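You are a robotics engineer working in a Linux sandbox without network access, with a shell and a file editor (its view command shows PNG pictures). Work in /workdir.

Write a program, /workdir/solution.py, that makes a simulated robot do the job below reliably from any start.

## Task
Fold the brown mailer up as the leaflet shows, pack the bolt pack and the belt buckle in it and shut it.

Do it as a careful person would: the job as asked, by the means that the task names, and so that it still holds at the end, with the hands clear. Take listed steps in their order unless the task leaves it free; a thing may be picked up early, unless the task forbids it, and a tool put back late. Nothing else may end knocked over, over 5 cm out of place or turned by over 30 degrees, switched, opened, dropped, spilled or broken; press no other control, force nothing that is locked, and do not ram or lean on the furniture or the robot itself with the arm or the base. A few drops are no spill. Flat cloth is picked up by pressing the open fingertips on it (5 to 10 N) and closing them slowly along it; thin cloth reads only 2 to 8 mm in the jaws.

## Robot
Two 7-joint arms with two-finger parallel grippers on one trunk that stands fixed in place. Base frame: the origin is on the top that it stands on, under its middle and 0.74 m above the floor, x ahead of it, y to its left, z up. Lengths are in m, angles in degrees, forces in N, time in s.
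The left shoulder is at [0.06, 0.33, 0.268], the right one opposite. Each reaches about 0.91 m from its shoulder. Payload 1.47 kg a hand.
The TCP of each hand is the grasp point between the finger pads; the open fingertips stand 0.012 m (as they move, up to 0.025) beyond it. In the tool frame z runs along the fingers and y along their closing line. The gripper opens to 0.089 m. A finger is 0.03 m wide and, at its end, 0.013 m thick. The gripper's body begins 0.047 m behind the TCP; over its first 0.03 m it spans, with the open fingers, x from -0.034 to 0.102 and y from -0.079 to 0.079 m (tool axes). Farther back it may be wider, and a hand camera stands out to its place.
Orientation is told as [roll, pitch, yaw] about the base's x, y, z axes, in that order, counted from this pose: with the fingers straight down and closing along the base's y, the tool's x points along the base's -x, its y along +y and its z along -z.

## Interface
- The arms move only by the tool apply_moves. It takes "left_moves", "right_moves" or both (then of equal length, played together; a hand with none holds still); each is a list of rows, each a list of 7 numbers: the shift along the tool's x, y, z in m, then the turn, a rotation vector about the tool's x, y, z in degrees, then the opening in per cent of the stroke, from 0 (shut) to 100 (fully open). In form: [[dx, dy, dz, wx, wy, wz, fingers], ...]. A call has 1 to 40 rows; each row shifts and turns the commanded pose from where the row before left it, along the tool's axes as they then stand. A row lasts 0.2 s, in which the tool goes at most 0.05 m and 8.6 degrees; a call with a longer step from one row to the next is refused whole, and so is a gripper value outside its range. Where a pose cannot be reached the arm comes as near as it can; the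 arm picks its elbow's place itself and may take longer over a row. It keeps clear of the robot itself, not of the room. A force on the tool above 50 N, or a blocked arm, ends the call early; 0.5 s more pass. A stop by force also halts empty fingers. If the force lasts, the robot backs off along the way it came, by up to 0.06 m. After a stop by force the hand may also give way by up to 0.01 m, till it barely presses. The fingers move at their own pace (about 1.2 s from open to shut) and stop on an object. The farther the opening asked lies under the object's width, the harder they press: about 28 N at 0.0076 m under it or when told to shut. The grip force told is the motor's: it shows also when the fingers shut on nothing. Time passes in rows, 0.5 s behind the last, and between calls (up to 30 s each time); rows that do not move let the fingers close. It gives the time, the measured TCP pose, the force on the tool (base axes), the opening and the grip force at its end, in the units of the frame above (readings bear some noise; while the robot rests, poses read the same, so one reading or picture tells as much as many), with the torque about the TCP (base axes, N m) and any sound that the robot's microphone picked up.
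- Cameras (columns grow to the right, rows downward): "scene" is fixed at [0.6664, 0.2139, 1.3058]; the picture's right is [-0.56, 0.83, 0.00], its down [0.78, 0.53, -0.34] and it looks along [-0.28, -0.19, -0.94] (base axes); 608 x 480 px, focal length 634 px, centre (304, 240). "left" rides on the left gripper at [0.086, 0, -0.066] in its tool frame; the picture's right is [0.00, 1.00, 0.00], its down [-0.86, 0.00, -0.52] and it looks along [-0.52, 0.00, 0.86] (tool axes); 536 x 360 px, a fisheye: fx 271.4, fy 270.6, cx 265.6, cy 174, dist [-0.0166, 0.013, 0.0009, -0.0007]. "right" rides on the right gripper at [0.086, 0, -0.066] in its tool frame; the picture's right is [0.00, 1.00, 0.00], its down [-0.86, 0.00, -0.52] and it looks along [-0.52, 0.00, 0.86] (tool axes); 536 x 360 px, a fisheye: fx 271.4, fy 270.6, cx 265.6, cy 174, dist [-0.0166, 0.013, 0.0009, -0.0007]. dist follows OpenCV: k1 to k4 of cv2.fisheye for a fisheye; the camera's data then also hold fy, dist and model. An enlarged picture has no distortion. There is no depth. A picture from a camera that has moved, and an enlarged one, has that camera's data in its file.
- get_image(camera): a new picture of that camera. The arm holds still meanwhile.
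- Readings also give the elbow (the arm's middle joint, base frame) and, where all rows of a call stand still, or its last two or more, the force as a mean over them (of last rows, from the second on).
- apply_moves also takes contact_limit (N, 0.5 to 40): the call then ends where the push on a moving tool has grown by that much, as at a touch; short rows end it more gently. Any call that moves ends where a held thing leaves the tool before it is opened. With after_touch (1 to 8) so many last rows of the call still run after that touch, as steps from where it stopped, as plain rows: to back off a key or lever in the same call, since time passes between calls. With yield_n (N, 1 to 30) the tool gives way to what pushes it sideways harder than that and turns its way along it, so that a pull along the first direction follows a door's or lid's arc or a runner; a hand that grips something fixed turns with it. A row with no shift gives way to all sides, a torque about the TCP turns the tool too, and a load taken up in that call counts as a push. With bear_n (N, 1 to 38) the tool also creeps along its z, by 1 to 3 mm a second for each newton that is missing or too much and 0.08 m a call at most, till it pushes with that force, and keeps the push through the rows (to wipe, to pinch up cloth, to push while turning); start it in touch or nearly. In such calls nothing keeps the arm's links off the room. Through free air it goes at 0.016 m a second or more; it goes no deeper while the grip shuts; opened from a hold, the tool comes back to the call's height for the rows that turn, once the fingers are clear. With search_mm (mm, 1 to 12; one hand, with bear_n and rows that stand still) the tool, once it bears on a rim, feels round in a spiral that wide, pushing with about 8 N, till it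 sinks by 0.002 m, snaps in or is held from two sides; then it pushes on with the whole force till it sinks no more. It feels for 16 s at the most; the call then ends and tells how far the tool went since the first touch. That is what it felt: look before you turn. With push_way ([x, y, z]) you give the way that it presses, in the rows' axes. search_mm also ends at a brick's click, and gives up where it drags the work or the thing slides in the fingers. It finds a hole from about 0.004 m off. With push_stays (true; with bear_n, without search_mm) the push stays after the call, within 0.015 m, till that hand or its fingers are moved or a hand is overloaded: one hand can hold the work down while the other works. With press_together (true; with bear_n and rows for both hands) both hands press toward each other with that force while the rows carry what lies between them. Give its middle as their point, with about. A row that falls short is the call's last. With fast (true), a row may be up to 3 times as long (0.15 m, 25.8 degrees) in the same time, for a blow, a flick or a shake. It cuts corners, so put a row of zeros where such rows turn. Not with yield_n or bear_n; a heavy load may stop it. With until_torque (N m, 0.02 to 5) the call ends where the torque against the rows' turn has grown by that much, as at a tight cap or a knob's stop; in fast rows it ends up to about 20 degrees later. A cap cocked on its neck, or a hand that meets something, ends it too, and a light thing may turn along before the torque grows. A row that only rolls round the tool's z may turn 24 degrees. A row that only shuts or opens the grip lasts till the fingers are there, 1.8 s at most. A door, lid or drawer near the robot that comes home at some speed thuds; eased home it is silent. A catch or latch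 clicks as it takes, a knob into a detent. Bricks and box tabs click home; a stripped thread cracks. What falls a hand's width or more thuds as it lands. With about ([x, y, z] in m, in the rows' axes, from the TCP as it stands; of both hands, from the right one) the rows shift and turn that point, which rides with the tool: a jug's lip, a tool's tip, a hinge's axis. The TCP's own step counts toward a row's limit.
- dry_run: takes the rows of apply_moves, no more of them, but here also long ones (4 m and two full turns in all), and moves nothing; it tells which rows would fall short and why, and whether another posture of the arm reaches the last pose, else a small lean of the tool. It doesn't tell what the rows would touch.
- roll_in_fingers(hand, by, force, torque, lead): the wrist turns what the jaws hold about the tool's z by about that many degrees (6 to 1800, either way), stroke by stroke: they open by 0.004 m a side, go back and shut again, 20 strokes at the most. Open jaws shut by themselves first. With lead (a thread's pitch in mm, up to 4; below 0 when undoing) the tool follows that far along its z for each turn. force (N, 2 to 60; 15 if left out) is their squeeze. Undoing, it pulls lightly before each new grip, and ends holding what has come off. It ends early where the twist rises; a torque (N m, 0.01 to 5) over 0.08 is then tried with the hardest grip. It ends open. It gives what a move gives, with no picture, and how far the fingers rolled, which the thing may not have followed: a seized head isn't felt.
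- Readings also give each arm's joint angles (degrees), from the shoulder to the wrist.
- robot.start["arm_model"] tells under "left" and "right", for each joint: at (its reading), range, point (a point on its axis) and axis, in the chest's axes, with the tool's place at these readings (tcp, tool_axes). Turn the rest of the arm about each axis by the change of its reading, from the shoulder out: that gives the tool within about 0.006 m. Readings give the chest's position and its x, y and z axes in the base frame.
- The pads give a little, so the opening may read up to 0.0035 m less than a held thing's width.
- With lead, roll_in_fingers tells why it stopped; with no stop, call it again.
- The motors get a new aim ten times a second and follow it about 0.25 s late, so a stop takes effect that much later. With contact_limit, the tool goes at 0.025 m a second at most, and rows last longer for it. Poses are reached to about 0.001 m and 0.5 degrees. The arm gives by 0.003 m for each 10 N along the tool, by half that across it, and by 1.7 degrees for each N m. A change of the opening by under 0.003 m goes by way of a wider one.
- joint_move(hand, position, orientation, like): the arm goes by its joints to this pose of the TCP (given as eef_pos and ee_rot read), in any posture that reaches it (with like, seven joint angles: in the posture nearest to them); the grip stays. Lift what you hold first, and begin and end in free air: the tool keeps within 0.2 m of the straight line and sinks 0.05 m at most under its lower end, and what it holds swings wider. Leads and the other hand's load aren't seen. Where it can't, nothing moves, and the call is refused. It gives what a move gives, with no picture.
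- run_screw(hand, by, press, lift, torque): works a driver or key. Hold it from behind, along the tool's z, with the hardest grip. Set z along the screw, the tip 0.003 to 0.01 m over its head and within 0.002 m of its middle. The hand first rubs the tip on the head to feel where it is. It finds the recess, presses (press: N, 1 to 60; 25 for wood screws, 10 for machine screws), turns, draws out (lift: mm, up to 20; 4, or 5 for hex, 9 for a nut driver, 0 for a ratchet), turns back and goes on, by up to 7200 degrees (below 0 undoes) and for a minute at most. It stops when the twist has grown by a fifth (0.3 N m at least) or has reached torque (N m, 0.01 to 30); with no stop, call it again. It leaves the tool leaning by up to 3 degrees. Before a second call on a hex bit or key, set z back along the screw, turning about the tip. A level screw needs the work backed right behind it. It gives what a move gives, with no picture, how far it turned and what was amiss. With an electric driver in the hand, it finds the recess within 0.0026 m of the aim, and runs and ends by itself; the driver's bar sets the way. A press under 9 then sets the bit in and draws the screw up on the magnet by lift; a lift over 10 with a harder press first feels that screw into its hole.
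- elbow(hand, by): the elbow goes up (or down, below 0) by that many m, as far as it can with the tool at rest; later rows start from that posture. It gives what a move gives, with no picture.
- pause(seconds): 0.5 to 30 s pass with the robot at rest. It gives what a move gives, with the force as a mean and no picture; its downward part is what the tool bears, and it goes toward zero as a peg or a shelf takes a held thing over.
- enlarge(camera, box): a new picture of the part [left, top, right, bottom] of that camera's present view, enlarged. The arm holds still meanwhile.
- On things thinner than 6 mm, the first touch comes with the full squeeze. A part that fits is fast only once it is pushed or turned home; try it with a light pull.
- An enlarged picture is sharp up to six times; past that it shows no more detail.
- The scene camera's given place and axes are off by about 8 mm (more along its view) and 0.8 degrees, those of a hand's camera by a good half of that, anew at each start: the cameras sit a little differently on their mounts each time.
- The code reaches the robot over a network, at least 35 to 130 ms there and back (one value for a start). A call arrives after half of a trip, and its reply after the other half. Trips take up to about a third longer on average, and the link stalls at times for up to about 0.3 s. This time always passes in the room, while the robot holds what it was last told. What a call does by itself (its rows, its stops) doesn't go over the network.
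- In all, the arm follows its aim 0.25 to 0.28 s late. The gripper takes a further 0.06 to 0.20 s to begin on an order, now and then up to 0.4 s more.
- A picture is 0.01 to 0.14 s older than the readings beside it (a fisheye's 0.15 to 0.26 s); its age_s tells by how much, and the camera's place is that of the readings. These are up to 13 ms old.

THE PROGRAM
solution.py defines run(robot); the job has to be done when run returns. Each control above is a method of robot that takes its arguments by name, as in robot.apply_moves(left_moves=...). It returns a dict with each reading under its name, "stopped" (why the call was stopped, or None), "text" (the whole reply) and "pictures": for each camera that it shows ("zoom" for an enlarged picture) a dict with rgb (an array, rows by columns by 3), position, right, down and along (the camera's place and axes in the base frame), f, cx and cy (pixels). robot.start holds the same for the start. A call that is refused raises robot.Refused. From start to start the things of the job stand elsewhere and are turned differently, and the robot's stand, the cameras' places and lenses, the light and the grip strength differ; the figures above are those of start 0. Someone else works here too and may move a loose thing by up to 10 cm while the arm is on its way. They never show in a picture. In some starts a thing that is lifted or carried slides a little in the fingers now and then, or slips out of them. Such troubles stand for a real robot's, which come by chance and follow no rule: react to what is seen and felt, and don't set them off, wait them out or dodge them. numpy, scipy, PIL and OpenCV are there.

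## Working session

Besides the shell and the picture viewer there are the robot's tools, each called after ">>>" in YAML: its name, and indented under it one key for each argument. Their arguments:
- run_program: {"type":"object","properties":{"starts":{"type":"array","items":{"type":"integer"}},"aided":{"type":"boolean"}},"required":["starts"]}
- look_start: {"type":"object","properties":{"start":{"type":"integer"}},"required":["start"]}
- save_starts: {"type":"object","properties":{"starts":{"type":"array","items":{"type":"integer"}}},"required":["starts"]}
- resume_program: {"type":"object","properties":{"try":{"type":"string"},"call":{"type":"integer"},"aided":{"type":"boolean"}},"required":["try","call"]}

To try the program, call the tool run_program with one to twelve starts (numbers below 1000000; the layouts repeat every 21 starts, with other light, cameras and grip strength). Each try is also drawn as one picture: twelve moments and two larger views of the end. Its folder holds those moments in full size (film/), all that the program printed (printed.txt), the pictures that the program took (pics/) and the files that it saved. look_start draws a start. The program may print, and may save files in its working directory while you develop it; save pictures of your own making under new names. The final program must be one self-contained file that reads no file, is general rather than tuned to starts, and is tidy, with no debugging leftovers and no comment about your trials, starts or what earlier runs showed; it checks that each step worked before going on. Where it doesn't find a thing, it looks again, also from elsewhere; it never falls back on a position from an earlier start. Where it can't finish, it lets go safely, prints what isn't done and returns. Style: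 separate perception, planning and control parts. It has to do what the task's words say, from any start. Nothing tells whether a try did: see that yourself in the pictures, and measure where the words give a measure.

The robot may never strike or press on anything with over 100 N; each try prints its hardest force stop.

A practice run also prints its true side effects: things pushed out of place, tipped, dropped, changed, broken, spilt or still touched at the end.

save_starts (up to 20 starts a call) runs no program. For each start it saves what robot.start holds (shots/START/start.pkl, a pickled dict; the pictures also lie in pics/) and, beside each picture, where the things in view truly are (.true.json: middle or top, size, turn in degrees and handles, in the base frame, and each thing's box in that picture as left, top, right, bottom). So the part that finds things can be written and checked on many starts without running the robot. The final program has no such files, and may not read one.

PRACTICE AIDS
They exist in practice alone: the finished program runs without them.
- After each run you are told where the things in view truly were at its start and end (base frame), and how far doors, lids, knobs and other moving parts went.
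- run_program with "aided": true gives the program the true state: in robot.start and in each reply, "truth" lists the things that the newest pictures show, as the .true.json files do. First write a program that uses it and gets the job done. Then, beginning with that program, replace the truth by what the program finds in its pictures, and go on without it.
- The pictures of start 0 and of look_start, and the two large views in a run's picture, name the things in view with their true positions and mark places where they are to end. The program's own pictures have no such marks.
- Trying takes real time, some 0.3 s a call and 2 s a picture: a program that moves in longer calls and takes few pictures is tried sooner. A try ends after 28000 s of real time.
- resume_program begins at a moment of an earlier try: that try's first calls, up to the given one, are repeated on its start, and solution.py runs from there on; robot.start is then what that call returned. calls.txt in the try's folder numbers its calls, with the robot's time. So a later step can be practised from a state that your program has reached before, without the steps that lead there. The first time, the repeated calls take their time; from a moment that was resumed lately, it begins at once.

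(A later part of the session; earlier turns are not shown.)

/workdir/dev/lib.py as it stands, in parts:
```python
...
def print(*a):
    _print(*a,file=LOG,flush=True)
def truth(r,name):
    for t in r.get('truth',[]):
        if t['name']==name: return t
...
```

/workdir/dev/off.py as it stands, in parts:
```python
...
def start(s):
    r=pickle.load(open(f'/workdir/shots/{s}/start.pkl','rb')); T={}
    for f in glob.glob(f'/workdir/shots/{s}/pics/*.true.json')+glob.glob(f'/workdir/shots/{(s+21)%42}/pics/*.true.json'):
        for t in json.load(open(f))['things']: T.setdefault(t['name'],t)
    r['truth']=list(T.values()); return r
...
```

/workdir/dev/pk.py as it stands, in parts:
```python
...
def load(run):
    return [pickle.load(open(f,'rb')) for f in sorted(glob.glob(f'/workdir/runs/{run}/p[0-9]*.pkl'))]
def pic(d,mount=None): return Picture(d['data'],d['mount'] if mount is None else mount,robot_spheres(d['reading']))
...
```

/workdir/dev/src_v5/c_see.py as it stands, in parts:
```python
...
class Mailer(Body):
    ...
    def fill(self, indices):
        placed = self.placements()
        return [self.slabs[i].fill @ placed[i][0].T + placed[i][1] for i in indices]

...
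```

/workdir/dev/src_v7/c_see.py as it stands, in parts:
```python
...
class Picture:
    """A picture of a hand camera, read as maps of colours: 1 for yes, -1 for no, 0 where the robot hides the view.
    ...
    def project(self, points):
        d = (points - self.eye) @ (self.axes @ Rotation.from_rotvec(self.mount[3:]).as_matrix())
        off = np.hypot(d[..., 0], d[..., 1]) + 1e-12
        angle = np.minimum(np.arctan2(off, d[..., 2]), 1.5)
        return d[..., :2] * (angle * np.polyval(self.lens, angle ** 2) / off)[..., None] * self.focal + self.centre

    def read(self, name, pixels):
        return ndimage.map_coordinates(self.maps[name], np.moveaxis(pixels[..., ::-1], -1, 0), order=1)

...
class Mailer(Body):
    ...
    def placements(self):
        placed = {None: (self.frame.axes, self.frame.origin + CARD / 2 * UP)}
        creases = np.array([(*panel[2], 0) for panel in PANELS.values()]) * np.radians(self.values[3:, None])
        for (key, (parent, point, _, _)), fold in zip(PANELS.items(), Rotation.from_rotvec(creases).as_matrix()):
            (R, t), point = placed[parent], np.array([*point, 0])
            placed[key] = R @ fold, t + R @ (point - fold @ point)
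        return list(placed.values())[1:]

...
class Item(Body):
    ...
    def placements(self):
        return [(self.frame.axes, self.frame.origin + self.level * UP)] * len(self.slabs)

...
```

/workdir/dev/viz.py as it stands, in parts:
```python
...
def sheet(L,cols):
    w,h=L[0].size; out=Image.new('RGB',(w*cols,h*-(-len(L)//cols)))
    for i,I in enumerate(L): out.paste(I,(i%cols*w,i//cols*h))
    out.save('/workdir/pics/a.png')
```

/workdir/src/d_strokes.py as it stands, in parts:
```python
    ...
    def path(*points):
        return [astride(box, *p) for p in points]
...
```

```bash
cd /workdir
awk '/^STEP 0/,/^STEP 3/' runs/064_start104/log.txt | cut -c1-190 | grep -v "prepare pictures" | head -90
```

```text
STEP 0 measuring the table t0 
   fit p05 mailer 0.34 [ 0.1  2.9 -2.9 -4.2 -2.   2.8]
   fit p09 mailer 0.04 [-0.5  1.6 -3.2 -7.9  0.9  2.7]
 SEEN p09 [  0.2616   0.0643 103.2702] err [0.6 0.3 0.3]  the flat blank is not found
TROUBLE Trouble('the flat blank is not found')
DROPS 4
  t45 l _predicting<_dropping  F[0 0 0] w0.0886  
   NEAR -0.012 [-49. -15. -26. 101.  -6.  92. 105.]
STEP 0 measuring the table t45 
   fit p14 mailer 0.49 [ 1.3  3.1 -2.8 -3.2 -5.4  6.3]
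   fit p18 mailer 0.42 [ 0.3  1.3 -3.7 -7.8 -3.1  6.2]
 SEEN p18 [  0.2619   0.0646 102.9853] err [ 0.9  0.6 -0. ]  the flat blank is not found
TROUBLE Trouble('the flat blank is not found')
   STOP stopped in row 7 (left hand): the arm was blocked (forearm on something outside); the commanded pose is now the measured one
  t88 l _predicting<_dropping  F[ 0 -1  0] w0.0886  the left arm did not get through: stopped in row 7 (left hand): the arm was blocked (forearm on something outside); the commanded pose is 
   DEV [-49. -15. -26. 101.  -6.  92. 105.] [-49.  -8. -28.  81.  -4. 106. 102.] [-49. -12. -27.  92.  -6.  99. 104.] J4max 101
   NEAR -0.051 [-49. -12. -27.  92.  -6.  99. 104.]
STEP 0 measuring the table t88 
   fit p23 mailer 0.66 [ 0.9  4.3 -2.8 -0.6 -4.6  6.2]
 SEEN p23 [  0.2618   0.0644 102.9743] err [ 0.8  0.4 -0. ]  
STEP 1 looking round t107 room 0.371 0.542
  t113 r prepare park<survey [ -4 -16   0 128   0  68  -4]
   STOP stopped (left hand): the arm was blocked; the commanded pose is now the measured one
   SWING Trouble('the left arm was stopped on its way: stopped (left hand): the arm was blocked; the commanded pose is now the measured one')
   OFF t121 l way [-49. -12. -27.  92.  -6.  99. 104.] [-58. -40. -38. 116.  23.  84.  96.] [-50. -12. -26.  92.  -5.  99. 104.] moved 0.254 gap -0.051 #4 odd 0
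 SEEN p23 [  0.2618   0.0644 102.9743] err [ 0.8  0.4 -0. ]  the left arm was stopped on its way: stopped (left hand): the arm was blocked; the commanded pose is now the measured one
TROUBLE Trouble('the left arm was stopped on its way: stopped (left hand): the arm was blocked; the commanded pose is now the measured one')
   STOP stopped in row 2 (left hand): the arm was blocked (forearm on something outside); the commanded pose is now the measured one
  t122 l _predicting<_dropping  F[0 0 1] w0.0886  the left arm did not get through: stopped in row 2 (left hand): the arm was blocked (forearm on something outside); the commanded pose is no
   DEV [-50. -12. -26.  92.  -5.  99. 104.] [-51.  -2. -29.  68.  -1. 114.  99.] [-50. -12. -26.  92.  -5.  99. 104.] J4max 92
   NEAR -0.052 [-50. -12. -26.  92.  -5.  99. 104.]
STEP 1 looking round t122 room 0.371 0.542
   STOP stopped (left hand): the arm was blocked; the commanded pose is now the measured one
   SWING Trouble('the left arm was stopped on its way: stopped (left hand): the arm was blocked; the commanded pose is now the measured one')
   OFF t129 l way [-50. -12. -26.  92.  -5.  99. 104.] [-60. -37. -35. 115.  27.  79. 128.] [-50. -12. -26.  92.  -5.  99. 104.] moved 0.243 gap -0.052 #4 odd 0
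 SEEN p23 [  0.2618   0.0644 102.9743] err [ 0.8  0.4 -0. ]  the left arm was stopped on its way: stopped (left hand): the arm was blocked; the commanded pose is now the measured one
TROUBLE Trouble('the left arm was stopped on its way: stopped (left hand): the arm was blocked; the commanded pose is now the measured one')
   STOP stopped in row 2 (left hand): the arm was blocked (forearm on something outside); the commanded pose is now the measured one
  t130 l _predicting<_dropping  F[ 0 -1  1] w0.0886  the left arm did not get through: stopped in row 2 (left hand): the arm was blocked (forearm on something outside); the commanded pose is
   DEV [-50. -12. -26.  92.  -5.  99. 104.] [-51.  -2. -29.  67.  -1. 115.  99.] [-50. -12. -26.  92.  -5. 100. 104.] J4max 92
   NEAR -0.051 [-50. -12. -26.  92.  -5. 100. 104.]
STEP 1 looking round t130 room 0.371 0.542
   ROUTE l 0.017 4 [-50. -12. -26.  92.  -5. 100. 104.] [ 28. -40.  16. 138.  10.  81.  39.]
   OFF t141 l way [-50. -12. -26.  92.  -5. 100. 104.] [-73. -49. -30. 137.  20.  27.  43.] [-73. -49. -30. 137.  20.  28.  43.] moved 0.002 gap -0.051 #4 odd 0
   OFF t144 l way [-73. -49. -30. 137.  20.  28.  43.] [-84. -56.  -3. 112.  -8. 112.  40.] [-81. -56.  -3. 112.  -9. 112.  41.] moved 0.009 gap 0.002 #4 odd 0
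   fit p27 mailer 0.85 [ 1.4 -0.2  3.9  0.8  1.1 -3.3]
 SEEN p27 [  0.2617   0.0631 102.8925] err [ 0.7 -0.9 -0.1]  
  t167 l prepare park<find_item [ -4 -16   0 128   0  68  -5]
   fit p29 bolt pack 0.82 
 SEEN p29 bolt pack [  0.1149  -0.1745 290.4238] 0.0 err [-0.1 -0.5  0.4] 
  t179 r prepare park<find_item [  7 -17 -10 128  -3  68  -2]
   fit p30 belt buckle 0.91 
 SEEN p30 belt buckle [  0.1881   0.417  341.9019] 0.0 err [ 0.1 -0.  -0.1] 
  t186 l prepare park<survey [  4 -16  -8 128  -2  68  -2]
STEP 2 folding the front wall t186 
   fit p31 mailer 0.81 
   fit p31 mailer 0.81 
   fit p31 mailer 0.81 
 SEEN p31 [  0.262    0.0641 102.7934] err [ 1.   0.1 -0.2] fw=1/0 
  t195 r prepare drag<reach_front_wall [-11  41  84 122 133 -63  -6]
  t197 r _predicting<_dropping  F[0 0 1] w0.0890  
   STOP stopped in row 4 (right hand): the force on the tool changed by as much as was asked; the commanded pose now lies on the row's line, as far along as the tool go
  t199 r _predicting<_dropping  F[0 0 2] w0.0890  True
  t202 r _predicting<_dropping  F[-1 -1  2] w0.0890  
  t204 r _predicting<_dropping  F[-1  0 -1] w0.0890  
   fit p32 mailer 0.00 
   fit p32 mailer 0.05 
   fit p32 mailer 0.05 
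   fit p32 mailer 0.68 
   fit p32 mailer 0.66 
   fit p32 mailer 0.66 
 SEEN p32 [ 0.2684  0.0669 84.1209] err [ 0.4 -0.1  0.1] fw=77/0 
  t218 r _predicting<_dropping  F[ 0  0 -1] w0.0302  
  t218 r prepare reach_front_wall<raise_front_wall [-38  56  97 125 -43  50  -3]
  t221 r _predicting<_dropping  F[0 0 0] w0.0302  
  t223 r _predicting<_dropping  F[0 0 0] w0.0001  
TROUBLE Trouble('the right hand has not got the front wall')
  t224 r _predicting<_dropping  F[0 0 0] w0.0347  
  t227 r _predicting<_dropping  F[0 0 0] w0.0347  
STEP 2 folding the front wall t227 
   fit p33 mailer 0.74 
   fit p33 mailer 0.74 
   fit p33 mailer 0.74 
 SEEN p33 [ 0.2686  0.0667 84.1543] err [ 0.6 -0.3  0.2] fw=77/0 
  t235 r _predicting<_dropping  F[ 0 -1  0] w0.0301  
  t235 r prepare reach_front_wall<raise_front_wall [-38  56  97 125 -44  50  -2]
  t239 r _predicting<_dropping  F[-1  1  0] w0.0301  
  t240 r _predicting<_dropping  F[ 0 -1  0] w0.0000  
TROUBLE Trouble('the right hand has not got the front wall')
  t242 r _predicting<_dropping  F[ 1 -1  0] w0.0348  
```

```bash
cd /workdir && cat dev/pk.py dev/viz.py; awk '/^STEP 2/,/^STEP 3/' runs/064_start104/log.txt | grep -E "SEEN|TROUBLE" | cut -c1-150; grep -E "SEEN p0[0-9]|TROUB" -B2 runs/064_start100/log.txt | cut -c1-150 | head -5; awk '/^STEP 2/,/^STEP 3/' runs/064_start100/log.txt | grep -vE "fit p" | cut -c1-150
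```

```text
exec(open('/workdir/dev/off.py').read()); exec(open('/workdir/dev/viz.py').read())
def load(run):
    return [pickle.load(open(f,'rb')) for f in sorted(glob.glob(f'/workdir/runs/{run}/p[0-9]*.pkl'))]
def pic(d,mount=None): return Picture(d['data'],d['mount'] if mount is None else mount,robot_spheres(d['reading']))
def fine_pose(things):
    """Mailer pose from the pivots and centres that ride with the floor (flat panels only)."""
    K={'front wall':((0,-.0565),(0,-.0879)),'back wall':((0,.0565),(0,.0879))}
    for s,n in((1,'right'),(-1,'left')): K.update({n+' outer wall':((s*.0933,0),(s*.1248,0)),n+' wall top':(None,(s*.1596,0)),n+' inner wall':(None,(s*.1945,0))})
    A=[];B=[]
    for t in things:
        n=t['name'].replace('brown mailer ','')
        if t['name']=='brown mailer': A.append((0,0)); B.append(t['centre'][:2])
        if n in K:
            if K[n][0]: A.append(K[n][0]); B.append(t['pivot'][:2])
            if abs(t['now'])<2 and t['centre'][2]<.004: A.append(K[n][1]); B.append(t['centre'][:2])
    if len(A)<3: return np.full(3,np.nan)
    A=np.array(A)@[1,1j]; B=np.array(B)@[1,1j]; z=((B-B.mean())*(A-A.mean()).conj()).sum(); z/=abs(z); c=B.mean()-z*A.mean()
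    return np.array([c.real,c.imag,np.degrees(np.angle(z))])
def err(v,T): e=v[:3]-T; return np.array([*(e[:2]*1000),wrap(e[2])]).round(2)
from PIL import Image,ImageDraw
def overlay(p,rgb,bodies,k=1.5,crop=None,label=''):
    im=cv2.resize((rgb*(.55+.45*p.maps['clear'][...,None])).astype(np.uint8),None,fx=k,fy=k,interpolation=cv2.INTER_CUBIC)
    for b in bodies:
        idx,n,e,f=match_edges(b,p,3); q=p.project(b.rim()[idx,0]); ok=f&(np.abs(((e-q)*n).sum(1))<1.5)
        for a,o in zip(q,ok): cv2.circle(im,tuple(np.round(((a+.5)*k-.5)*16).astype(int)),14,(0,255,0) if o else (255,0,0),-1,cv2.LINE_AA,4)
    I=Image.fromarray(im)
    if crop: I=I.crop([int(c*k) for c in crop])
    ImageDraw.Draw(I).text((4,4),label,fill=(255,255,0)); return I
def sheet(L,cols):
    w,h=L[0].size; out=Image.new('RGB',(w*cols,h*-(-len(L)//cols)))
    for i,I in enumerate(L): out.paste(I,(i%cols*w,i//cols*h))
    out.save('/workdir/pics/a.png')
 SEEN p31 [  0.262    0.0641 102.7934] err [ 1.   0.1 -0.2] fw=1/0 
 SEEN p32 [ 0.2684  0.0669 84.1209] err [ 0.4 -0.1  0.1] fw=77/0 
TROUBLE Trouble('the right hand has not got the front wall')
 SEEN p33 [ 0.2686  0.0667 84.1543] err [ 0.6 -0.3  0.2] fw=77/0 
TROUBLE Trouble('the right hand has not got the front wall')
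 SEEN p34 [ 0.2684  0.0665 84.113 ] err [ 0.4 -0.5  0.1] fw=86/0 
TROUBLE Trouble('the right hand has not got the front wall')
 SEEN p35 [ 0.2689  0.0667 84.1807] err [ 0.9 -0.3  0.2] fw=11/0 
 SEEN p36 [ 0.2862  0.0627 64.1646] err [1.2 0.7 0.2] fw=5/0 
 SEEN p37 [ 0.2841  0.063  64.3545] err [1.1 1.  0.4] fw=65/65 
  t19 r prepare pictures<calibrate [ 34 -20  28 123   9  75 -42]
   fit p05 mailer 0.81 [-3.2  2.6 -2.7 -0.2  0.8 -6.6]
 SEEN p05 [  0.2115   0.0737 106.0587] err [-0.5 -0.3  0.1]  
--
  t42 l prepare pictures<calibrate [ 34 -20  28 124  10  75 -42]
STEP 2 folding the front wall t63 
  t65 r prepare pictures<find_mailer [  82  -18  -56  134   30   72 -119]
 SEEN p12 [  0.2115   0.0734 106.0303] err [-0.5 -0.6  0. ] fw=0/0 
  t73 r prepare drag<reach_front_wall [ -8  40  87 125 134 -62  -1]
DROPS 0
  t75 r _predicting<_dropping  F[-1  0  0] w0.0889  
   STOP stopped in row 4 (right hand): the force on the tool changed by as much as was asked; the commanded pose now lies on the row's line, as far al
  t76 r _predicting<_dropping  F[ 0 -1  0] w0.0889  True
  t83 r _predicting<_dropping  F[-2 -1  5] w0.0889  
  t84 r _predicting<_dropping  F[-1 -1  0] w0.0889  
  t89 r prepare pictures<find_mailer [ -8 -13  49 116  22  74  80]
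 SEEN p13 [ 0.2462  0.0733 83.248 ] err [-0.8 -0.7  0.2] fw=1/0 
  t98 r prepare drag<reach_front_wall [ -9  37  89 128 136 -60  22]
  t100 r _predicting<_dropping  F[0 0 1] w0.0889  
   STOP stopped in row 4 (right hand): the force on the tool changed by as much as was asked; the commanded pose now lies on the row's line, as far al
  t101 r _predicting<_dropping  F[0 0 1] w0.0889  True
  t105 r _predicting<_dropping  F[ 0 -1  6] w0.0890  
  t106 r _predicting<_dropping  F[ 0 -1  1] w0.0887  
  t110 r prepare pictures<find_mailer [ -5 -12  48 116  21  74  81]
 SEEN p14 [ 0.2649  0.0669 70.0026] err [-0.1 -0.1  0. ] fw=47/0 
  t118 r _predicting<_dropping  F[0 0 0] w0.0295  
  t118 r prepare reach_front_wall<raise_front_wall [-19  41  64 101   8  68 -28]
  t121 r _predicting<_dropping  F[0 0 0] w0.0295  
  t123 r _predicting<_dropping  F[0 0 1] w0.0000  
TROUBLE Trouble('the right hand has not got the front wall')
  t124 r _predicting<_dropping  F[-1  0  0] w0.0349  
  t127 r _predicting<_dropping  F[ 0 -1  0] w0.0349  
STEP 2 folding the front wall t127 
  t129 r prepare pictures<find_mailer [ -62   39   95  125    6   67 -101]
 SEEN p15 [ 0.265   0.0665 70.0917] err [-0.  -0.5  0.1] fw=2/0 
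  t136 r _predicting<_dropping  F[-1  1  0] w0.0888  
  t136 r prepare drag<reach_front_wall [ -48   56  112  150  -55   71 -147]
  t138 r _predicting<_dropping  F[ 0  0 -1] w0.0888  
   STOP stopped in row 4 (right hand): the force on the tool changed by as much as was asked; the commanded pose now lies on the row's line, as far al
  t139 r _predicting<_dropping  F[0 1 1] w0.0888  True
  t143 r _predicting<_dropping  F[1 0 3] w0.0888  
  t144 r _predicting<_dropping  F[0 0 0] w0.0888  
  t147 r prepare pictures<find_mailer [ -55   43   88  116    2   71 -100]
 SEEN p16 [ 0.2747  0.065  64.1181] err [-0.3 -1.   0.1] fw=2/0 
  t150 r prepare drag<reach_front_wall [ -48   54  112  150  -54   69 -142]
  t152 r _predicting<_dropping  F[0 0 0] w0.0888  
   STOP stopped in row 4 (right hand): the force on the tool changed by as much as was asked; the commanded pose now lies on the row's line, as far al
  t154 r _predicting<_dropping  F[1 0 1] w0.0888  True
  t157 r _predicting<_dropping  F[0 1 5] w0.0888  
  t159 r _predicting<_dropping  F[ 0  0 -1] w0.0888  
  t162 r prepare pictures<find_mailer [ -55   43   88  116    1   71 -100]
 SEEN p17 [ 0.2819  0.0627 60.404 ] err [-0.1 -0.3  0.4] fw=1/0 
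  t169 r _predicting<_dropping  F[0 0 0] w0.0294  
  t169 r prepare reach_front_wall<raise_front_wall [-10  69  40  78  34  94 -39]
  t173 r _predicting<_dropping  F[-1  0  0] w0.0294  
  t174 r _predicting<_dropping  F[ 0  0 -1] w0.0029  
  t180 r _predicting<_dropping  F[0 0 1] w0.0034 pack[0.29, -0.337, 0.009]y127t0 buckle[0.251, 0.412, 0.011]y-76t0 M0.281,0.063,60 fw=129 
  t183 r _predicting<_dropping  F[0 0 0] w0.0027 M0.282,0.062,61 tilt1 fw=79 
  t186 r _predicting<_dropping  F[0 0 0] w0.0299 M0.280,0.064,61 fw=65 
  t188 r prepare pictures<find_mailer [ 22 -33   9 147  42  61 -30]
 SEEN p18 [ 0.2795  0.0639 61.075 ] err [-0.5 -0.1  0.1] fw=65/65 
STEP 3 folding the back wall t189 
```

```bash
cd /workdir && cat > dev/t90.py <<'E'
exec(open('/workdir/dev/pk.py').read())
L=[]
for run,k in [('064_start104',3),('064_start104',32),('064_start100',14)]:
    d=load(run)[k-1]; p=pic(d); rgb=d['data']['rgb']
    L.append(Image.fromarray(rgb)); 
    m=np.dstack([p.maps['card'],p.maps['warmth']-1,p.maps['table']]); L.append(Image.fromarray(((np.clip(m,-1,1)+1)*127).astype(np.uint8)))
sheet(L,2)
E
python dev/t90.py
```

```text
(no output)
```

View /workdir/pics/a.png

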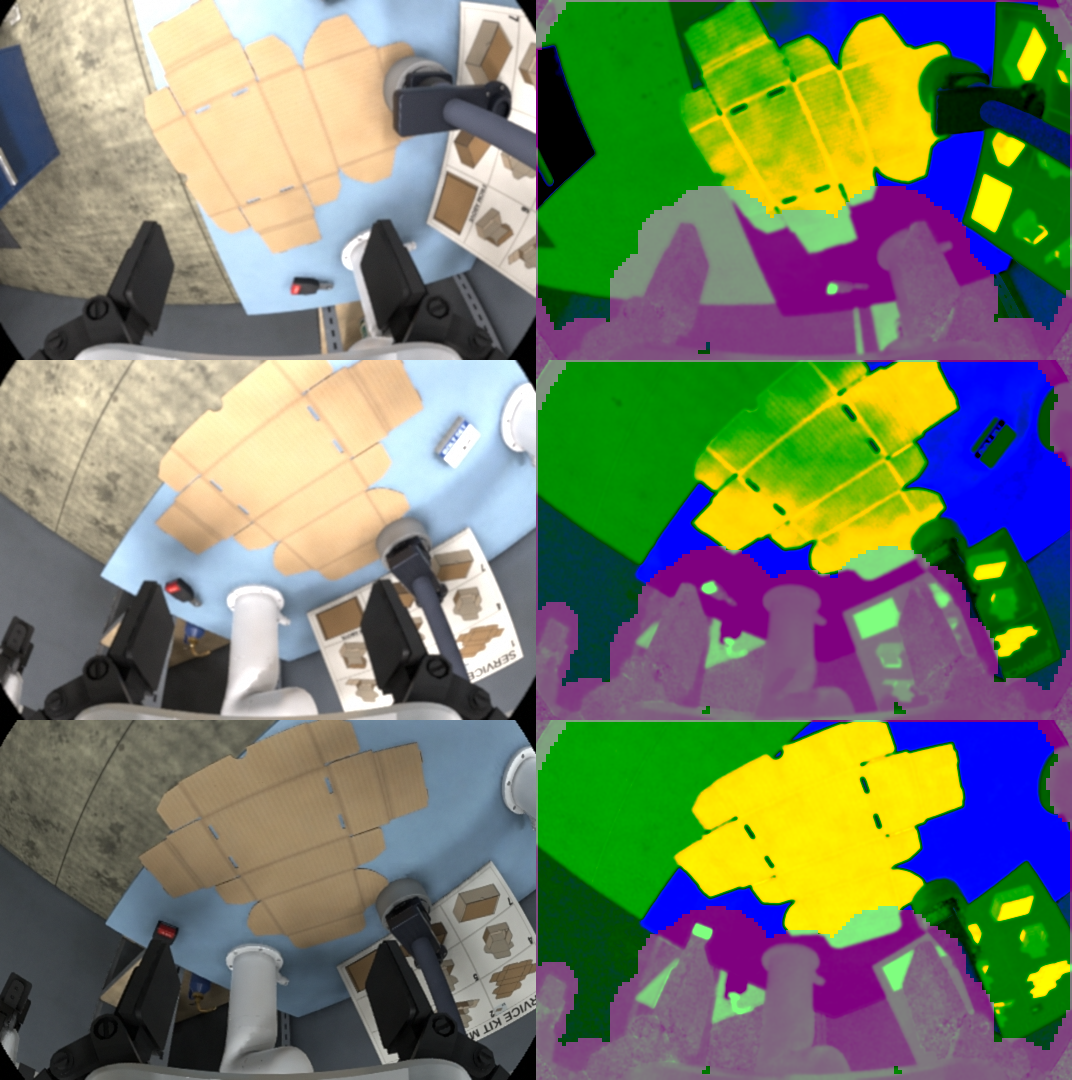

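```bash
cd /workdir && cat > dev/t91.py <<'E'
exec(open('/workdir/dev/pk.py').read())
import os
rows=[]
for r in sorted(glob.glob('/workdir/runs/0[456][0-9]_start*')):
    if not os.path.exists(r+'/p09.pkl') or not os.path.exists(r+'/s00_0.pkl'): continue
    for k in (2,7):
        d=pickle.load(open(r+'/p%02d.pkl'%k,'rb'))
        T=truth(d,'brown mailer')
        if not T: continue
        p=pic(d); M=Mailer(); M.values[:3]=*T['centre'][:2],T['yaw']
        pts=np.concatenate([s.fill@R.T+t for s,(R,t) in zip(M.slabs,M.placements())]); px=p.project(pts); px=px[p.read('clear',px)>.99].astype(int)
        rgb=d['data']['rgb']; c=rgb[px[:,1],px[:,0]]
        tb=np.stack(np.meshgrid(np.arange(.02,.31,.004),np.arange(-.5,.39,.004),[0.]),-1).reshape(-1,3); q=p.project(tb); q=q[(p.read('clear',q)>.99)&(p.read('table',q)>0)].astype(int); t=rgb[q[:,1],q[:,0]]
        rows.append((np.percentile(c[:,0],80)+np.percentile(c[:,1],80),os.path.basename(r),d['arm'],np.percentile(c,80,axis=0),np.percentile(t,80,axis=0),np.mean(p.read('card',p.project(pts))>0)/np.mean(p.read('clear',p.project(pts))>.5)))
rows.sort(key=lambda r:r[0])
print(len(rows))
for r in rows[:5]+rows[len(rows)//2:len(rows)//2+2]+rows[-14:]: print(*r[1:5],'%.2f'%r[5])
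E
python dev/t91.py
```

```text
128
054_start29 left [117.  94.  66.] [114. 131. 140.] 0.98
048_start17 left [116.  96.  71.] [ 93. 111. 125.] 0.96
062_start64 left [117.  95.  72.] [101. 118. 135.] 0.98
054_start23 left [117. 101.  75.] [ 87. 110. 124.] 0.83
064_start105 left [120.  99.  72.] [ 85. 100. 112.] 0.87
040_start9 left [148. 128.  96.] [125. 150. 168.] 0.82
054_start34 right [151. 125.  92.] [131. 154. 169.] 0.97
064_start103 right [186. 153. 116.] [159. 180. 202.] 0.94
055_start49 left [185.  160.8 124. ] [162. 190. 212.] 0.81
064_start102 right [185. 163. 125.] [158. 191. 218.] 0.97
064_start98 right [184. 164. 132.] [157. 192. 227.] 0.99
044_start3 right [201. 155. 115.] [174. 185. 203.] 0.96
048_start3 right [201. 155. 116.] [174. 185. 203.] 0.96
062_start80 left [202. 155. 108.] [167. 180. 188.] 0.96
062_start77 right [195. 163. 118.] [152. 175. 188.] 0.95
055_start48 left [193.  167.8 128. ] [175. 209. 236.] 0.98
055_start49 right [206. 178. 138.] [193. 228. 254.] 0.96
055_start61 right [213. 181. 134.] [184.  214.4 235. ] 0.92
055_start48 right [217.2 182.  137. ] [190. 217. 240.] 0.97
064_start104 right [255. 248. 191.] [229. 255. 255.] 0.17
064_start104 right [255. 254. 198.] [213. 248. 255.] 0.36
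```

>>> save_starts:
  starts: [5000,5001,5002,5003,5004,5005,5006,5007,5008,5009,5010,5011,5012,5013,5014,5015,5016,5017,5018,5019]

```text
shots/5000: start.pkl, pics/000_scene.true.json, pics/000_right.true.json, pics/000_left.true.json
shots/5001: start.pkl, pics/000_scene.true.json, pics/000_right.true.json, pics/000_left.true.json
shots/5002: start.pkl, pics/000_scene.true.json, pics/000_right.true.json, pics/000_left.true.json
shots/5003: start.pkl, pics/000_scene.true.json, pics/000_right.true.json, pics/000_left.true.json
shots/5004: start.pkl, pics/000_scene.true.json, pics/000_right.true.json, pics/000_left.true.json
shots/5005: start.pkl, pics/000_scene.true.json, pics/000_right.true.json, pics/000_left.true.json
shots/5006: start.pkl, pics/000_scene.true.json, pics/000_right.true.json, pics/000_left.true.json
shots/5007: start.pkl, pics/000_scene.true.json, pics/000_right.true.json, pics/000_left.true.json
shots/5008: start.pkl, pics/000_scene.true.json, pics/000_right.true.json, pics/000_left.true.json
shots/5009: start.pkl, pics/000_scene.true.json, pics/000_right.true.json, pics/000_left.true.json
shots/5010: start.pkl, pics/000_scene.true.json, pics/000_right.true.json, pics/000_left.true.json
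shots/5011: start.pkl, pics/000_scene.true.json, pics/000_right.true.json, pics/000_left.true.json
shots/5012: start.pkl, pics/000_scene.true.json, pics/000_right.true.json, pics/000_left.true.json
shots/5013: start.pkl, pics/000_scene.true.json, pics/000_right.true.json, pics/000_left.true.json
shots/5014: start.pkl, pics/000_scene.true.json, pics/000_right.true.json, pics/000_left.true.json
shots/5015: start.pkl, pics/000_scene.true.json, pics/000_right.true.json, pics/000_left.true.json
shots/5016: start.pkl, pics/000_scene.true.json, pics/000_right.true.json, pics/000_left.true.json
shots/5017: start.pkl, pics/000_scene.true.json, pics/000_right.true.json, pics/000_left.true.json
shots/5018: start.pkl, pics/000_scene.true.json, pics/000_right.true.json, pics/000_left.true.json
shots/5019: start.pkl, pics/000_scene.true.json, pics/000_right.true.json, pics/000_left.true.json
```

>>> save_starts:
  starts: [5020,5021,5022,5023,5024,5025,5026,5027,5028,5029,5030,5031,5032,5033,5034,5035,5036,5037,5038,5039]

```text
shots/5020: start.pkl, pics/000_scene.true.json, pics/000_right.true.json, pics/000_left.true.json
shots/5021: start.pkl, pics/000_scene.true.json, pics/000_right.true.json, pics/000_left.true.json
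shots/5022: start.pkl, pics/000_scene.true.json, pics/000_right.true.json, pics/000_left.true.json
shots/5023: start.pkl, pics/000_scene.true.json, pics/000_right.true.json, pics/000_left.true.json
shots/5024: start.pkl, pics/000_scene.true.json, pics/000_right.true.json, pics/000_left.true.json
shots/5025: start.pkl, pics/000_scene.true.json, pics/000_right.true.json, pics/000_left.true.json
shots/5026: start.pkl, pics/000_scene.true.json, pics/000_right.true.json, pics/000_left.true.json
shots/5027: start.pkl, pics/000_scene.true.json, pics/000_right.true.json, pics/000_left.true.json
shots/5028: start.pkl, pics/000_scene.true.json, pics/000_right.true.json, pics/000_left.true.json
shots/5029: start.pkl, pics/000_scene.true.json, pics/000_right.true.json, pics/000_left.true.json
shots/5030: start.pkl, pics/000_scene.true.json, pics/000_right.true.json, pics/000_left.true.json
shots/5031: start.pkl, pics/000_scene.true.json, pics/000_right.true.json, pics/000_left.true.json
shots/5032: start.pkl, pics/000_scene.true.json, pics/000_right.true.json, pics/000_left.true.json
shots/5033: start.pkl, pics/000_scene.true.json, pics/000_right.true.json, pics/000_left.true.json
shots/5034: start.pkl, pics/000_scene.true.json, pics/000_right.true.json, pics/000_left.true.json
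shots/5035: start.pkl, pics/000_scene.true.json, pics/000_right.true.json, pics/000_left.true.json
shots/5036: start.pkl, pics/000_scene.true.json, pics/000_right.true.json, pics/000_left.true.json
shots/5037: start.pkl, pics/000_scene.true.json, pics/000_right.true.json, pics/000_left.true.json
shots/5038: start.pkl, pics/000_scene.true.json, pics/000_right.true.json, pics/000_left.true.json
shots/5039: start.pkl, pics/000_scene.true.json, pics/000_right.true.json, pics/000_left.true.json
```

>>> save_starts:
  starts: [5040,5041,5042,5043,5044,5045,5046,5047,5048,5049,5050,5051,5052,5053,5054,5055,5056,5057,5058,5059]

```text
shots/5040: start.pkl, pics/000_scene.true.json, pics/000_right.true.json, pics/000_left.true.json
shots/5041: start.pkl, pics/000_scene.true.json, pics/000_right.true.json, pics/000_left.true.json
shots/5042: start.pkl, pics/000_scene.true.json, pics/000_right.true.json, pics/000_left.true.json
shots/5043: start.pkl, pics/000_scene.true.json, pics/000_right.true.json, pics/000_left.true.json
shots/5044: start.pkl, pics/000_scene.true.json, pics/000_right.true.json, pics/000_left.true.json
shots/5045: start.pkl, pics/000_scene.true.json, pics/000_right.true.json, pics/000_left.true.json
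shots/5046: start.pkl, pics/000_scene.true.json, pics/000_right.true.json, pics/000_left.true.json
shots/5047: start.pkl, pics/000_scene.true.json, pics/000_right.true.json, pics/000_left.true.json
shots/5048: start.pkl, pics/000_scene.true.json, pics/000_right.true.json, pics/000_left.true.json
shots/5049: start.pkl, pics/000_scene.true.json, pics/000_right.true.json, pics/000_left.true.json
shots/5050: start.pkl, pics/000_scene.true.json, pics/000_right.true.json, pics/000_left.true.json
shots/5051: start.pkl, pics/000_scene.true.json, pics/000_right.true.json, pics/000_left.true.json
shots/5052: start.pkl, pics/000_scene.true.json, pics/000_right.true.json, pics/000_left.true.json
shots/5053: start.pkl, pics/000_scene.true.json, pics/000_right.true.json, pics/000_left.true.json
shots/5054: start.pkl, pics/000_scene.true.json, pics/000_right.true.json, pics/000_left.true.json
shots/5055: start.pkl, pics/000_scene.true.json, pics/000_right.true.json, pics/000_left.true.json
shots/5056: start.pkl, pics/000_scene.true.json, pics/000_right.true.json, pics/000_left.true.json
shots/5057: start.pkl, pics/000_scene.true.json, pics/000_right.true.json, pics/000_left.true.json
shots/5058: start.pkl, pics/000_scene.true.json, pics/000_right.true.json, pics/000_left.true.json
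shots/5059: start.pkl, pics/000_scene.true.json, pics/000_right.true.json, pics/000_left.true.json
```

>>> save_starts:
  starts: [5060,5061,5062,5063,5064,5065,5066,5067,5068,5069,5070,5071,5072,5073,5074,5075,5076,5077,5078,5079]

```text
shots/5060: start.pkl, pics/000_scene.true.json, pics/000_right.true.json, pics/000_left.true.json
shots/5061: start.pkl, pics/000_scene.true.json, pics/000_right.true.json, pics/000_left.true.json
shots/5062: start.pkl, pics/000_scene.true.json, pics/000_right.true.json, pics/000_left.true.json
shots/5063: start.pkl, pics/000_scene.true.json, pics/000_right.true.json, pics/000_left.true.json
shots/5064: start.pkl, pics/000_scene.true.json, pics/000_right.true.json, pics/000_left.true.json
shots/5065: start.pkl, pics/000_scene.true.json, pics/000_right.true.json, pics/000_left.true.json
shots/5066: start.pkl, pics/000_scene.true.json, pics/000_right.true.json, pics/000_left.true.json
shots/5067: start.pkl, pics/000_scene.true.json, pics/000_right.true.json, pics/000_left.true.json
shots/5068: start.pkl, pics/000_scene.true.json, pics/000_right.true.json, pics/000_left.true.json
shots/5069: start.pkl, pics/000_scene.true.json, pics/000_right.true.json, pics/000_left.true.json
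shots/5070: start.pkl, pics/000_scene.true.json, pics/000_right.true.json, pics/000_left.true.json
shots/5071: start.pkl, pics/000_scene.true.json, pics/000_right.true.json, pics/000_left.true.json
shots/5072: start.pkl, pics/000_scene.true.json, pics/000_right.true.json, pics/000_left.true.json
shots/5073: start.pkl, pics/000_scene.true.json, pics/000_right.true.json, pics/000_left.true.json
shots/5074: start.pkl, pics/000_scene.true.json, pics/000_right.true.json, pics/000_left.true.json
shots/5075: start.pkl, pics/000_scene.true.json, pics/000_right.true.json, pics/000_left.true.json
shots/5076: start.pkl, pics/000_scene.true.json, pics/000_right.true.json, pics/000_left.true.json
shots/5077: start.pkl, pics/000_scene.true.json, pics/000_right.true.json, pics/000_left.true.json
shots/5078: start.pkl, pics/000_scene.true.json, pics/000_right.true.json, pics/000_left.true.json
shots/5079: start.pkl, pics/000_scene.true.json, pics/000_right.true.json, pics/000_left.true.json
```

>>> save_starts:
  starts: [5080,5081,5082,5083,5084,5085,5086,5087,5088,5089,5090,5091,5092,5093,5094,5095,5096,5097,5098,104]

```text
shots/5080: start.pkl, pics/000_scene.true.json, pics/000_right.true.json, pics/000_left.true.json
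shots/5081: start.pkl, pics/000_scene.true.json, pics/000_right.true.json, pics/000_left.true.json
shots/5082: start.pkl, pics/000_scene.true.json, pics/000_right.true.json, pics/000_left.true.json
shots/5083: start.pkl, pics/000_scene.true.json, pics/000_right.true.json, pics/000_left.true.json
shots/5084: start.pkl, pics/000_scene.true.json, pics/000_right.true.json, pics/000_left.true.json
shots/5085: start.pkl, pics/000_scene.true.json, pics/000_right.true.json, pics/000_left.true.json
shots/5086: start.pkl, pics/000_scene.true.json, pics/000_right.true.json, pics/000_left.true.json
shots/5087: start.pkl, pics/000_scene.true.json, pics/000_right.true.json, pics/000_left.true.json
shots/5088: start.pkl, pics/000_scene.true.json, pics/000_right.true.json, pics/000_left.true.json
shots/5089: start.pkl, pics/000_scene.true.json, pics/000_right.true.json, pics/000_left.true.json
shots/5090: start.pkl, pics/000_scene.true.json, pics/000_right.true.json, pics/000_left.true.json
shots/5091: start.pkl, pics/000_scene.true.json, pics/000_right.true.json, pics/000_left.true.json
shots/5092: start.pkl, pics/000_scene.true.json, pics/000_right.true.json, pics/000_left.true.json
shots/5093: start.pkl, pics/000_scene.true.json, pics/000_right.true.json, pics/000_left.true.json
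shots/5094: start.pkl, pics/000_scene.true.json, pics/000_right.true.json, pics/000_left.true.json
shots/5095: start.pkl, pics/000_scene.true.json, pics/000_right.true.json, pics/000_left.true.json
shots/5096: start.pkl, pics/000_scene.true.json, pics/000_right.true.json, pics/000_left.true.json
shots/5097: start.pkl, pics/000_scene.true.json, pics/000_right.true.json, pics/000_left.true.json
shots/5098: start.pkl, pics/000_scene.true.json, pics/000_right.true.json, pics/000_left.true.json
shots/104: start.pkl, pics/000_scene.true.json, pics/000_right.true.json, pics/000_left.true.json
```

```bash
cd /workdir && cat > dev/t92.py <<'E'
import pickle,glob,numpy as np,cv2,os
from PIL import Image,ImageDraw
rows=[]
for f in sorted(glob.glob('/workdir/shots/*/start.pkl')):
    s=pickle.load(open(f,'rb')); n=f.split('/')[-2]
    for arm in('left','right'):
        rgb=s['pictures'][arm]['rgb'].astype(float); body=rgb[350:358,200:330].reshape(-1,3)
        fl=rgb[120:220,190:340]; noise=np.std(fl-cv2.GaussianBlur(fl,(0,0),1.))
        rows.append((np.median(body,0).mean(),n,arm,np.median(body,0),np.median(fl.reshape(-1,3),0),noise,rgb))
rows.sort(key=lambda r:r[4].mean()+r[0])
print(len(rows))
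for r in rows[:6]+rows[len(rows)//2:len(rows)//2+2]+rows[-10:]: print(*r[1:5],'%.1f'%r[5])
cast=np.array([np.log(r[3][[0,2]]/r[3][1]) for r in rows]); print('cast',cast.mean(0),cast.std(0),cast.min(0),cast.max(0)); print('noise',np.percentile([r[5] for r in rows],[0,5,50,95,100]))
pick=rows[:4]+rows[-8:]
W=Image.new('RGB',(4*268,3*180))
for i,r in enumerate(pick):
    I=Image.fromarray(r[6].astype(np.uint8)).resize((268,180)); ImageDraw.Draw(I).text((3,3),r[1]+r[2],fill=(255,255,0)); W.paste(I,(i%4*268,i//4*180))
W.save('/workdir/pics/a.png')
E
python dev/t92.py
```

```text
280
5098 right [ 8. 16. 27.] [87. 86. 73.] 1.1
36 left [23. 24. 28.] [92. 87. 74.] 2.3
5001 left [13. 22. 35.] [93. 90. 76.] 1.9
5093 right [11. 18. 32.] [97. 91. 80.] 1.8
5040 right [12. 17. 27.] [104.  95.  74.] 1.4
104 left [42. 40. 41.] [90. 75. 60.] 0.6
5021 right [71. 68. 64.] [113. 106.  88.] 2.4
5039 left [51. 53. 56.] [126. 121. 103.] 1.5
5039 right [142. 143. 138.] [155. 153. 131.] 2.1
10 right [118. 126. 135.] [142. 167. 192.] 5.1
5037 left [153. 152. 146.] [159. 152. 128.] 2.5
5052 left [83. 85. 89.] [252. 227. 194.] 1.0
5064 right [123. 139. 144.] [156. 191. 214.] 6.1
5 right [140. 143. 145.] [155. 182. 208.] 5.7
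27 right [145. 143. 136.] [172. 186. 198.] 4.9
5046 right [ 84.   88.5 105. ] [216. 249. 255.] 5.9
5003 right [143. 145. 147.] [169. 195. 223.] 5.5
26 right [148. 161. 167.] [174. 215. 250.] 7.3
cast [-0.14332416  0.16297231] [0.21222187 0.215477  ] [-0.69314718 -0.20701417] [0.15415068 0.6061358 ]
noise [0.61100647 1.07436319 1.95654734 5.20419518 7.41107284]
```

View /workdir/pics/a.png

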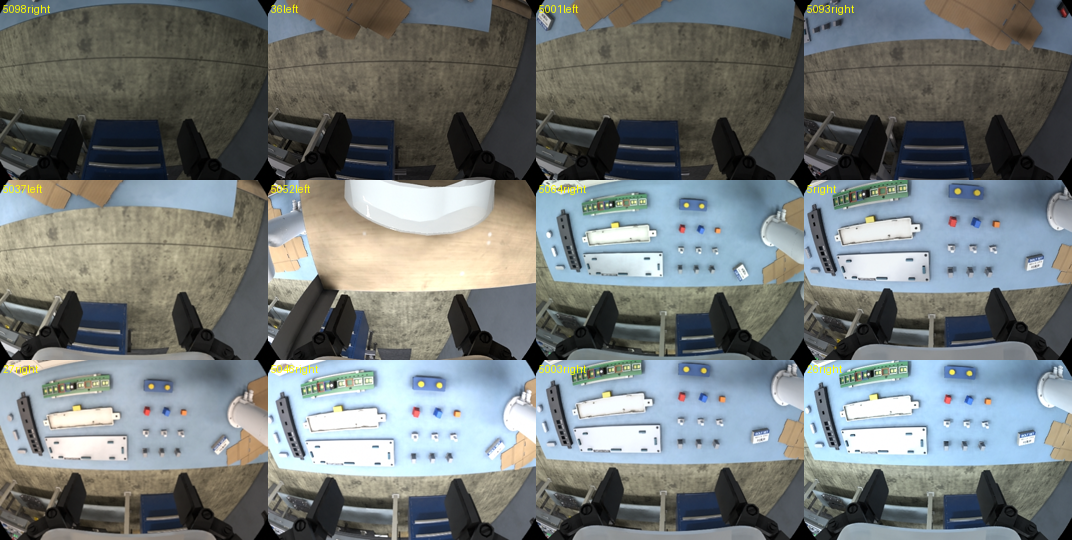

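```bash
cd /workdir && cat > dev/t92.py <<'E'
exec(open('/workdir/dev/pk.py').read())
rows=[]
for f in sorted(glob.glob('/workdir/shots/*/start.pkl')):
    s=pickle.load(open(f,'rb')); n=f.split('/')[-2]
    for arm in('left','right'):
        d=s['pictures'][arm]; rgb=d['rgb']
        p=Picture.__new__(Picture); p.place,p.mount=np.array(d['position']),np.zeros(6); p.axes=np.array([d['right'],d['down'],d['along']]).T
        p.focal,p.centre,p.lens=np.array([d['f'],d['fy']]),np.array([d['cx'],d['cy']]),[*d['dist'][::-1],1]
        tb=np.stack(np.meshgrid(np.arange(.02,.31,.004),np.arange(-.6,.39,.004),[0.]),-1).reshape(-1,3); q=p.project(tb).astype(int)
        q=q[(q[:,0]>20)&(q[:,0]<516)&(q[:,1]>=0)&(q[:,1]<200)]; t=rgb[q[:,1],q[:,0]].astype(float); t=t[(t[:,2]>t[:,0]*1.05)&(t.mean(1)>60)]
        rows.append((np.percentile(t.mean(1),70) if len(t)>30 else np.nan,n,int(n)%21,arm,np.percentile(t,70,axis=0) if len(t)>30 else None,len(t),rgb.mean(),rgb))
ok=[r for r in rows if r[4] is not None]; ok.sort(key=lambda r:r[0]); print(len(rows),len(ok))
for r in ok[:3]+ok[len(ok)//2:len(ok)//2+1]+ok[-12:]+[r for r in rows if r[1]=='104']: print(*r[1:6],'mean %.0f'%r[6])
print('means',np.percentile([r[6] for r in rows],[0,5,25,50,75,95,100]))
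L=[r for r in rows if r[2]==20 and r[3]=='right'][:4]+ok[-4:]
W=Image.new('RGB',(4*268,2*180))
for i,r in enumerate(L):
    I=Image.fromarray(r[7]).resize((268,180)); ImageDraw.Draw(I).text((3,3),r[1]+r[3],fill=(255,255,0)); W.paste(I,(i%4*268,i//4*180))
W.save('/workdir/pics/a.png')
E
python dev/t92.py
```

```text
280 243
14 14 left [ 78.  97. 116.] 33 mean 82
5098 16 right [ 88.5 109.  124. ] 66 mean 63
5007 9 left [ 89. 107. 128.] 513 mean 76
5010 12 left [133. 155. 170.] 143 mean 86
5037 18 left [168. 193. 216.] 280 mean 123
5046 6 left [168. 193. 221.] 334 mean 103
5081 20 left [157. 195. 233.] 185 mean 101
5037 18 right [171. 197. 217.] 1072 mean 121
15 15 left [158. 197. 231.] 531 mean 109
4 4 left [174. 199. 220.] 2319 mean 119
5030 11 left [168.4 194.  233. ] 893 mean 118
26 5 right [162. 203. 240.] 6022 mean 154
5052 12 left [204. 223. 242.] 2034 mean 157
5003 5 left [196. 225. 251.] 1844 mean 135
5046 6 right [208. 242. 255.] 3947 mean 172
104 20 right [218. 251. 255.] 643 mean 146
104 20 left None 0 mean 88
104 20 right [218. 251. 255.] 643 mean 146
means [ 62.4026  74.9762  84.5422  94.1298 105.0903 127.0069 172.4973]
```

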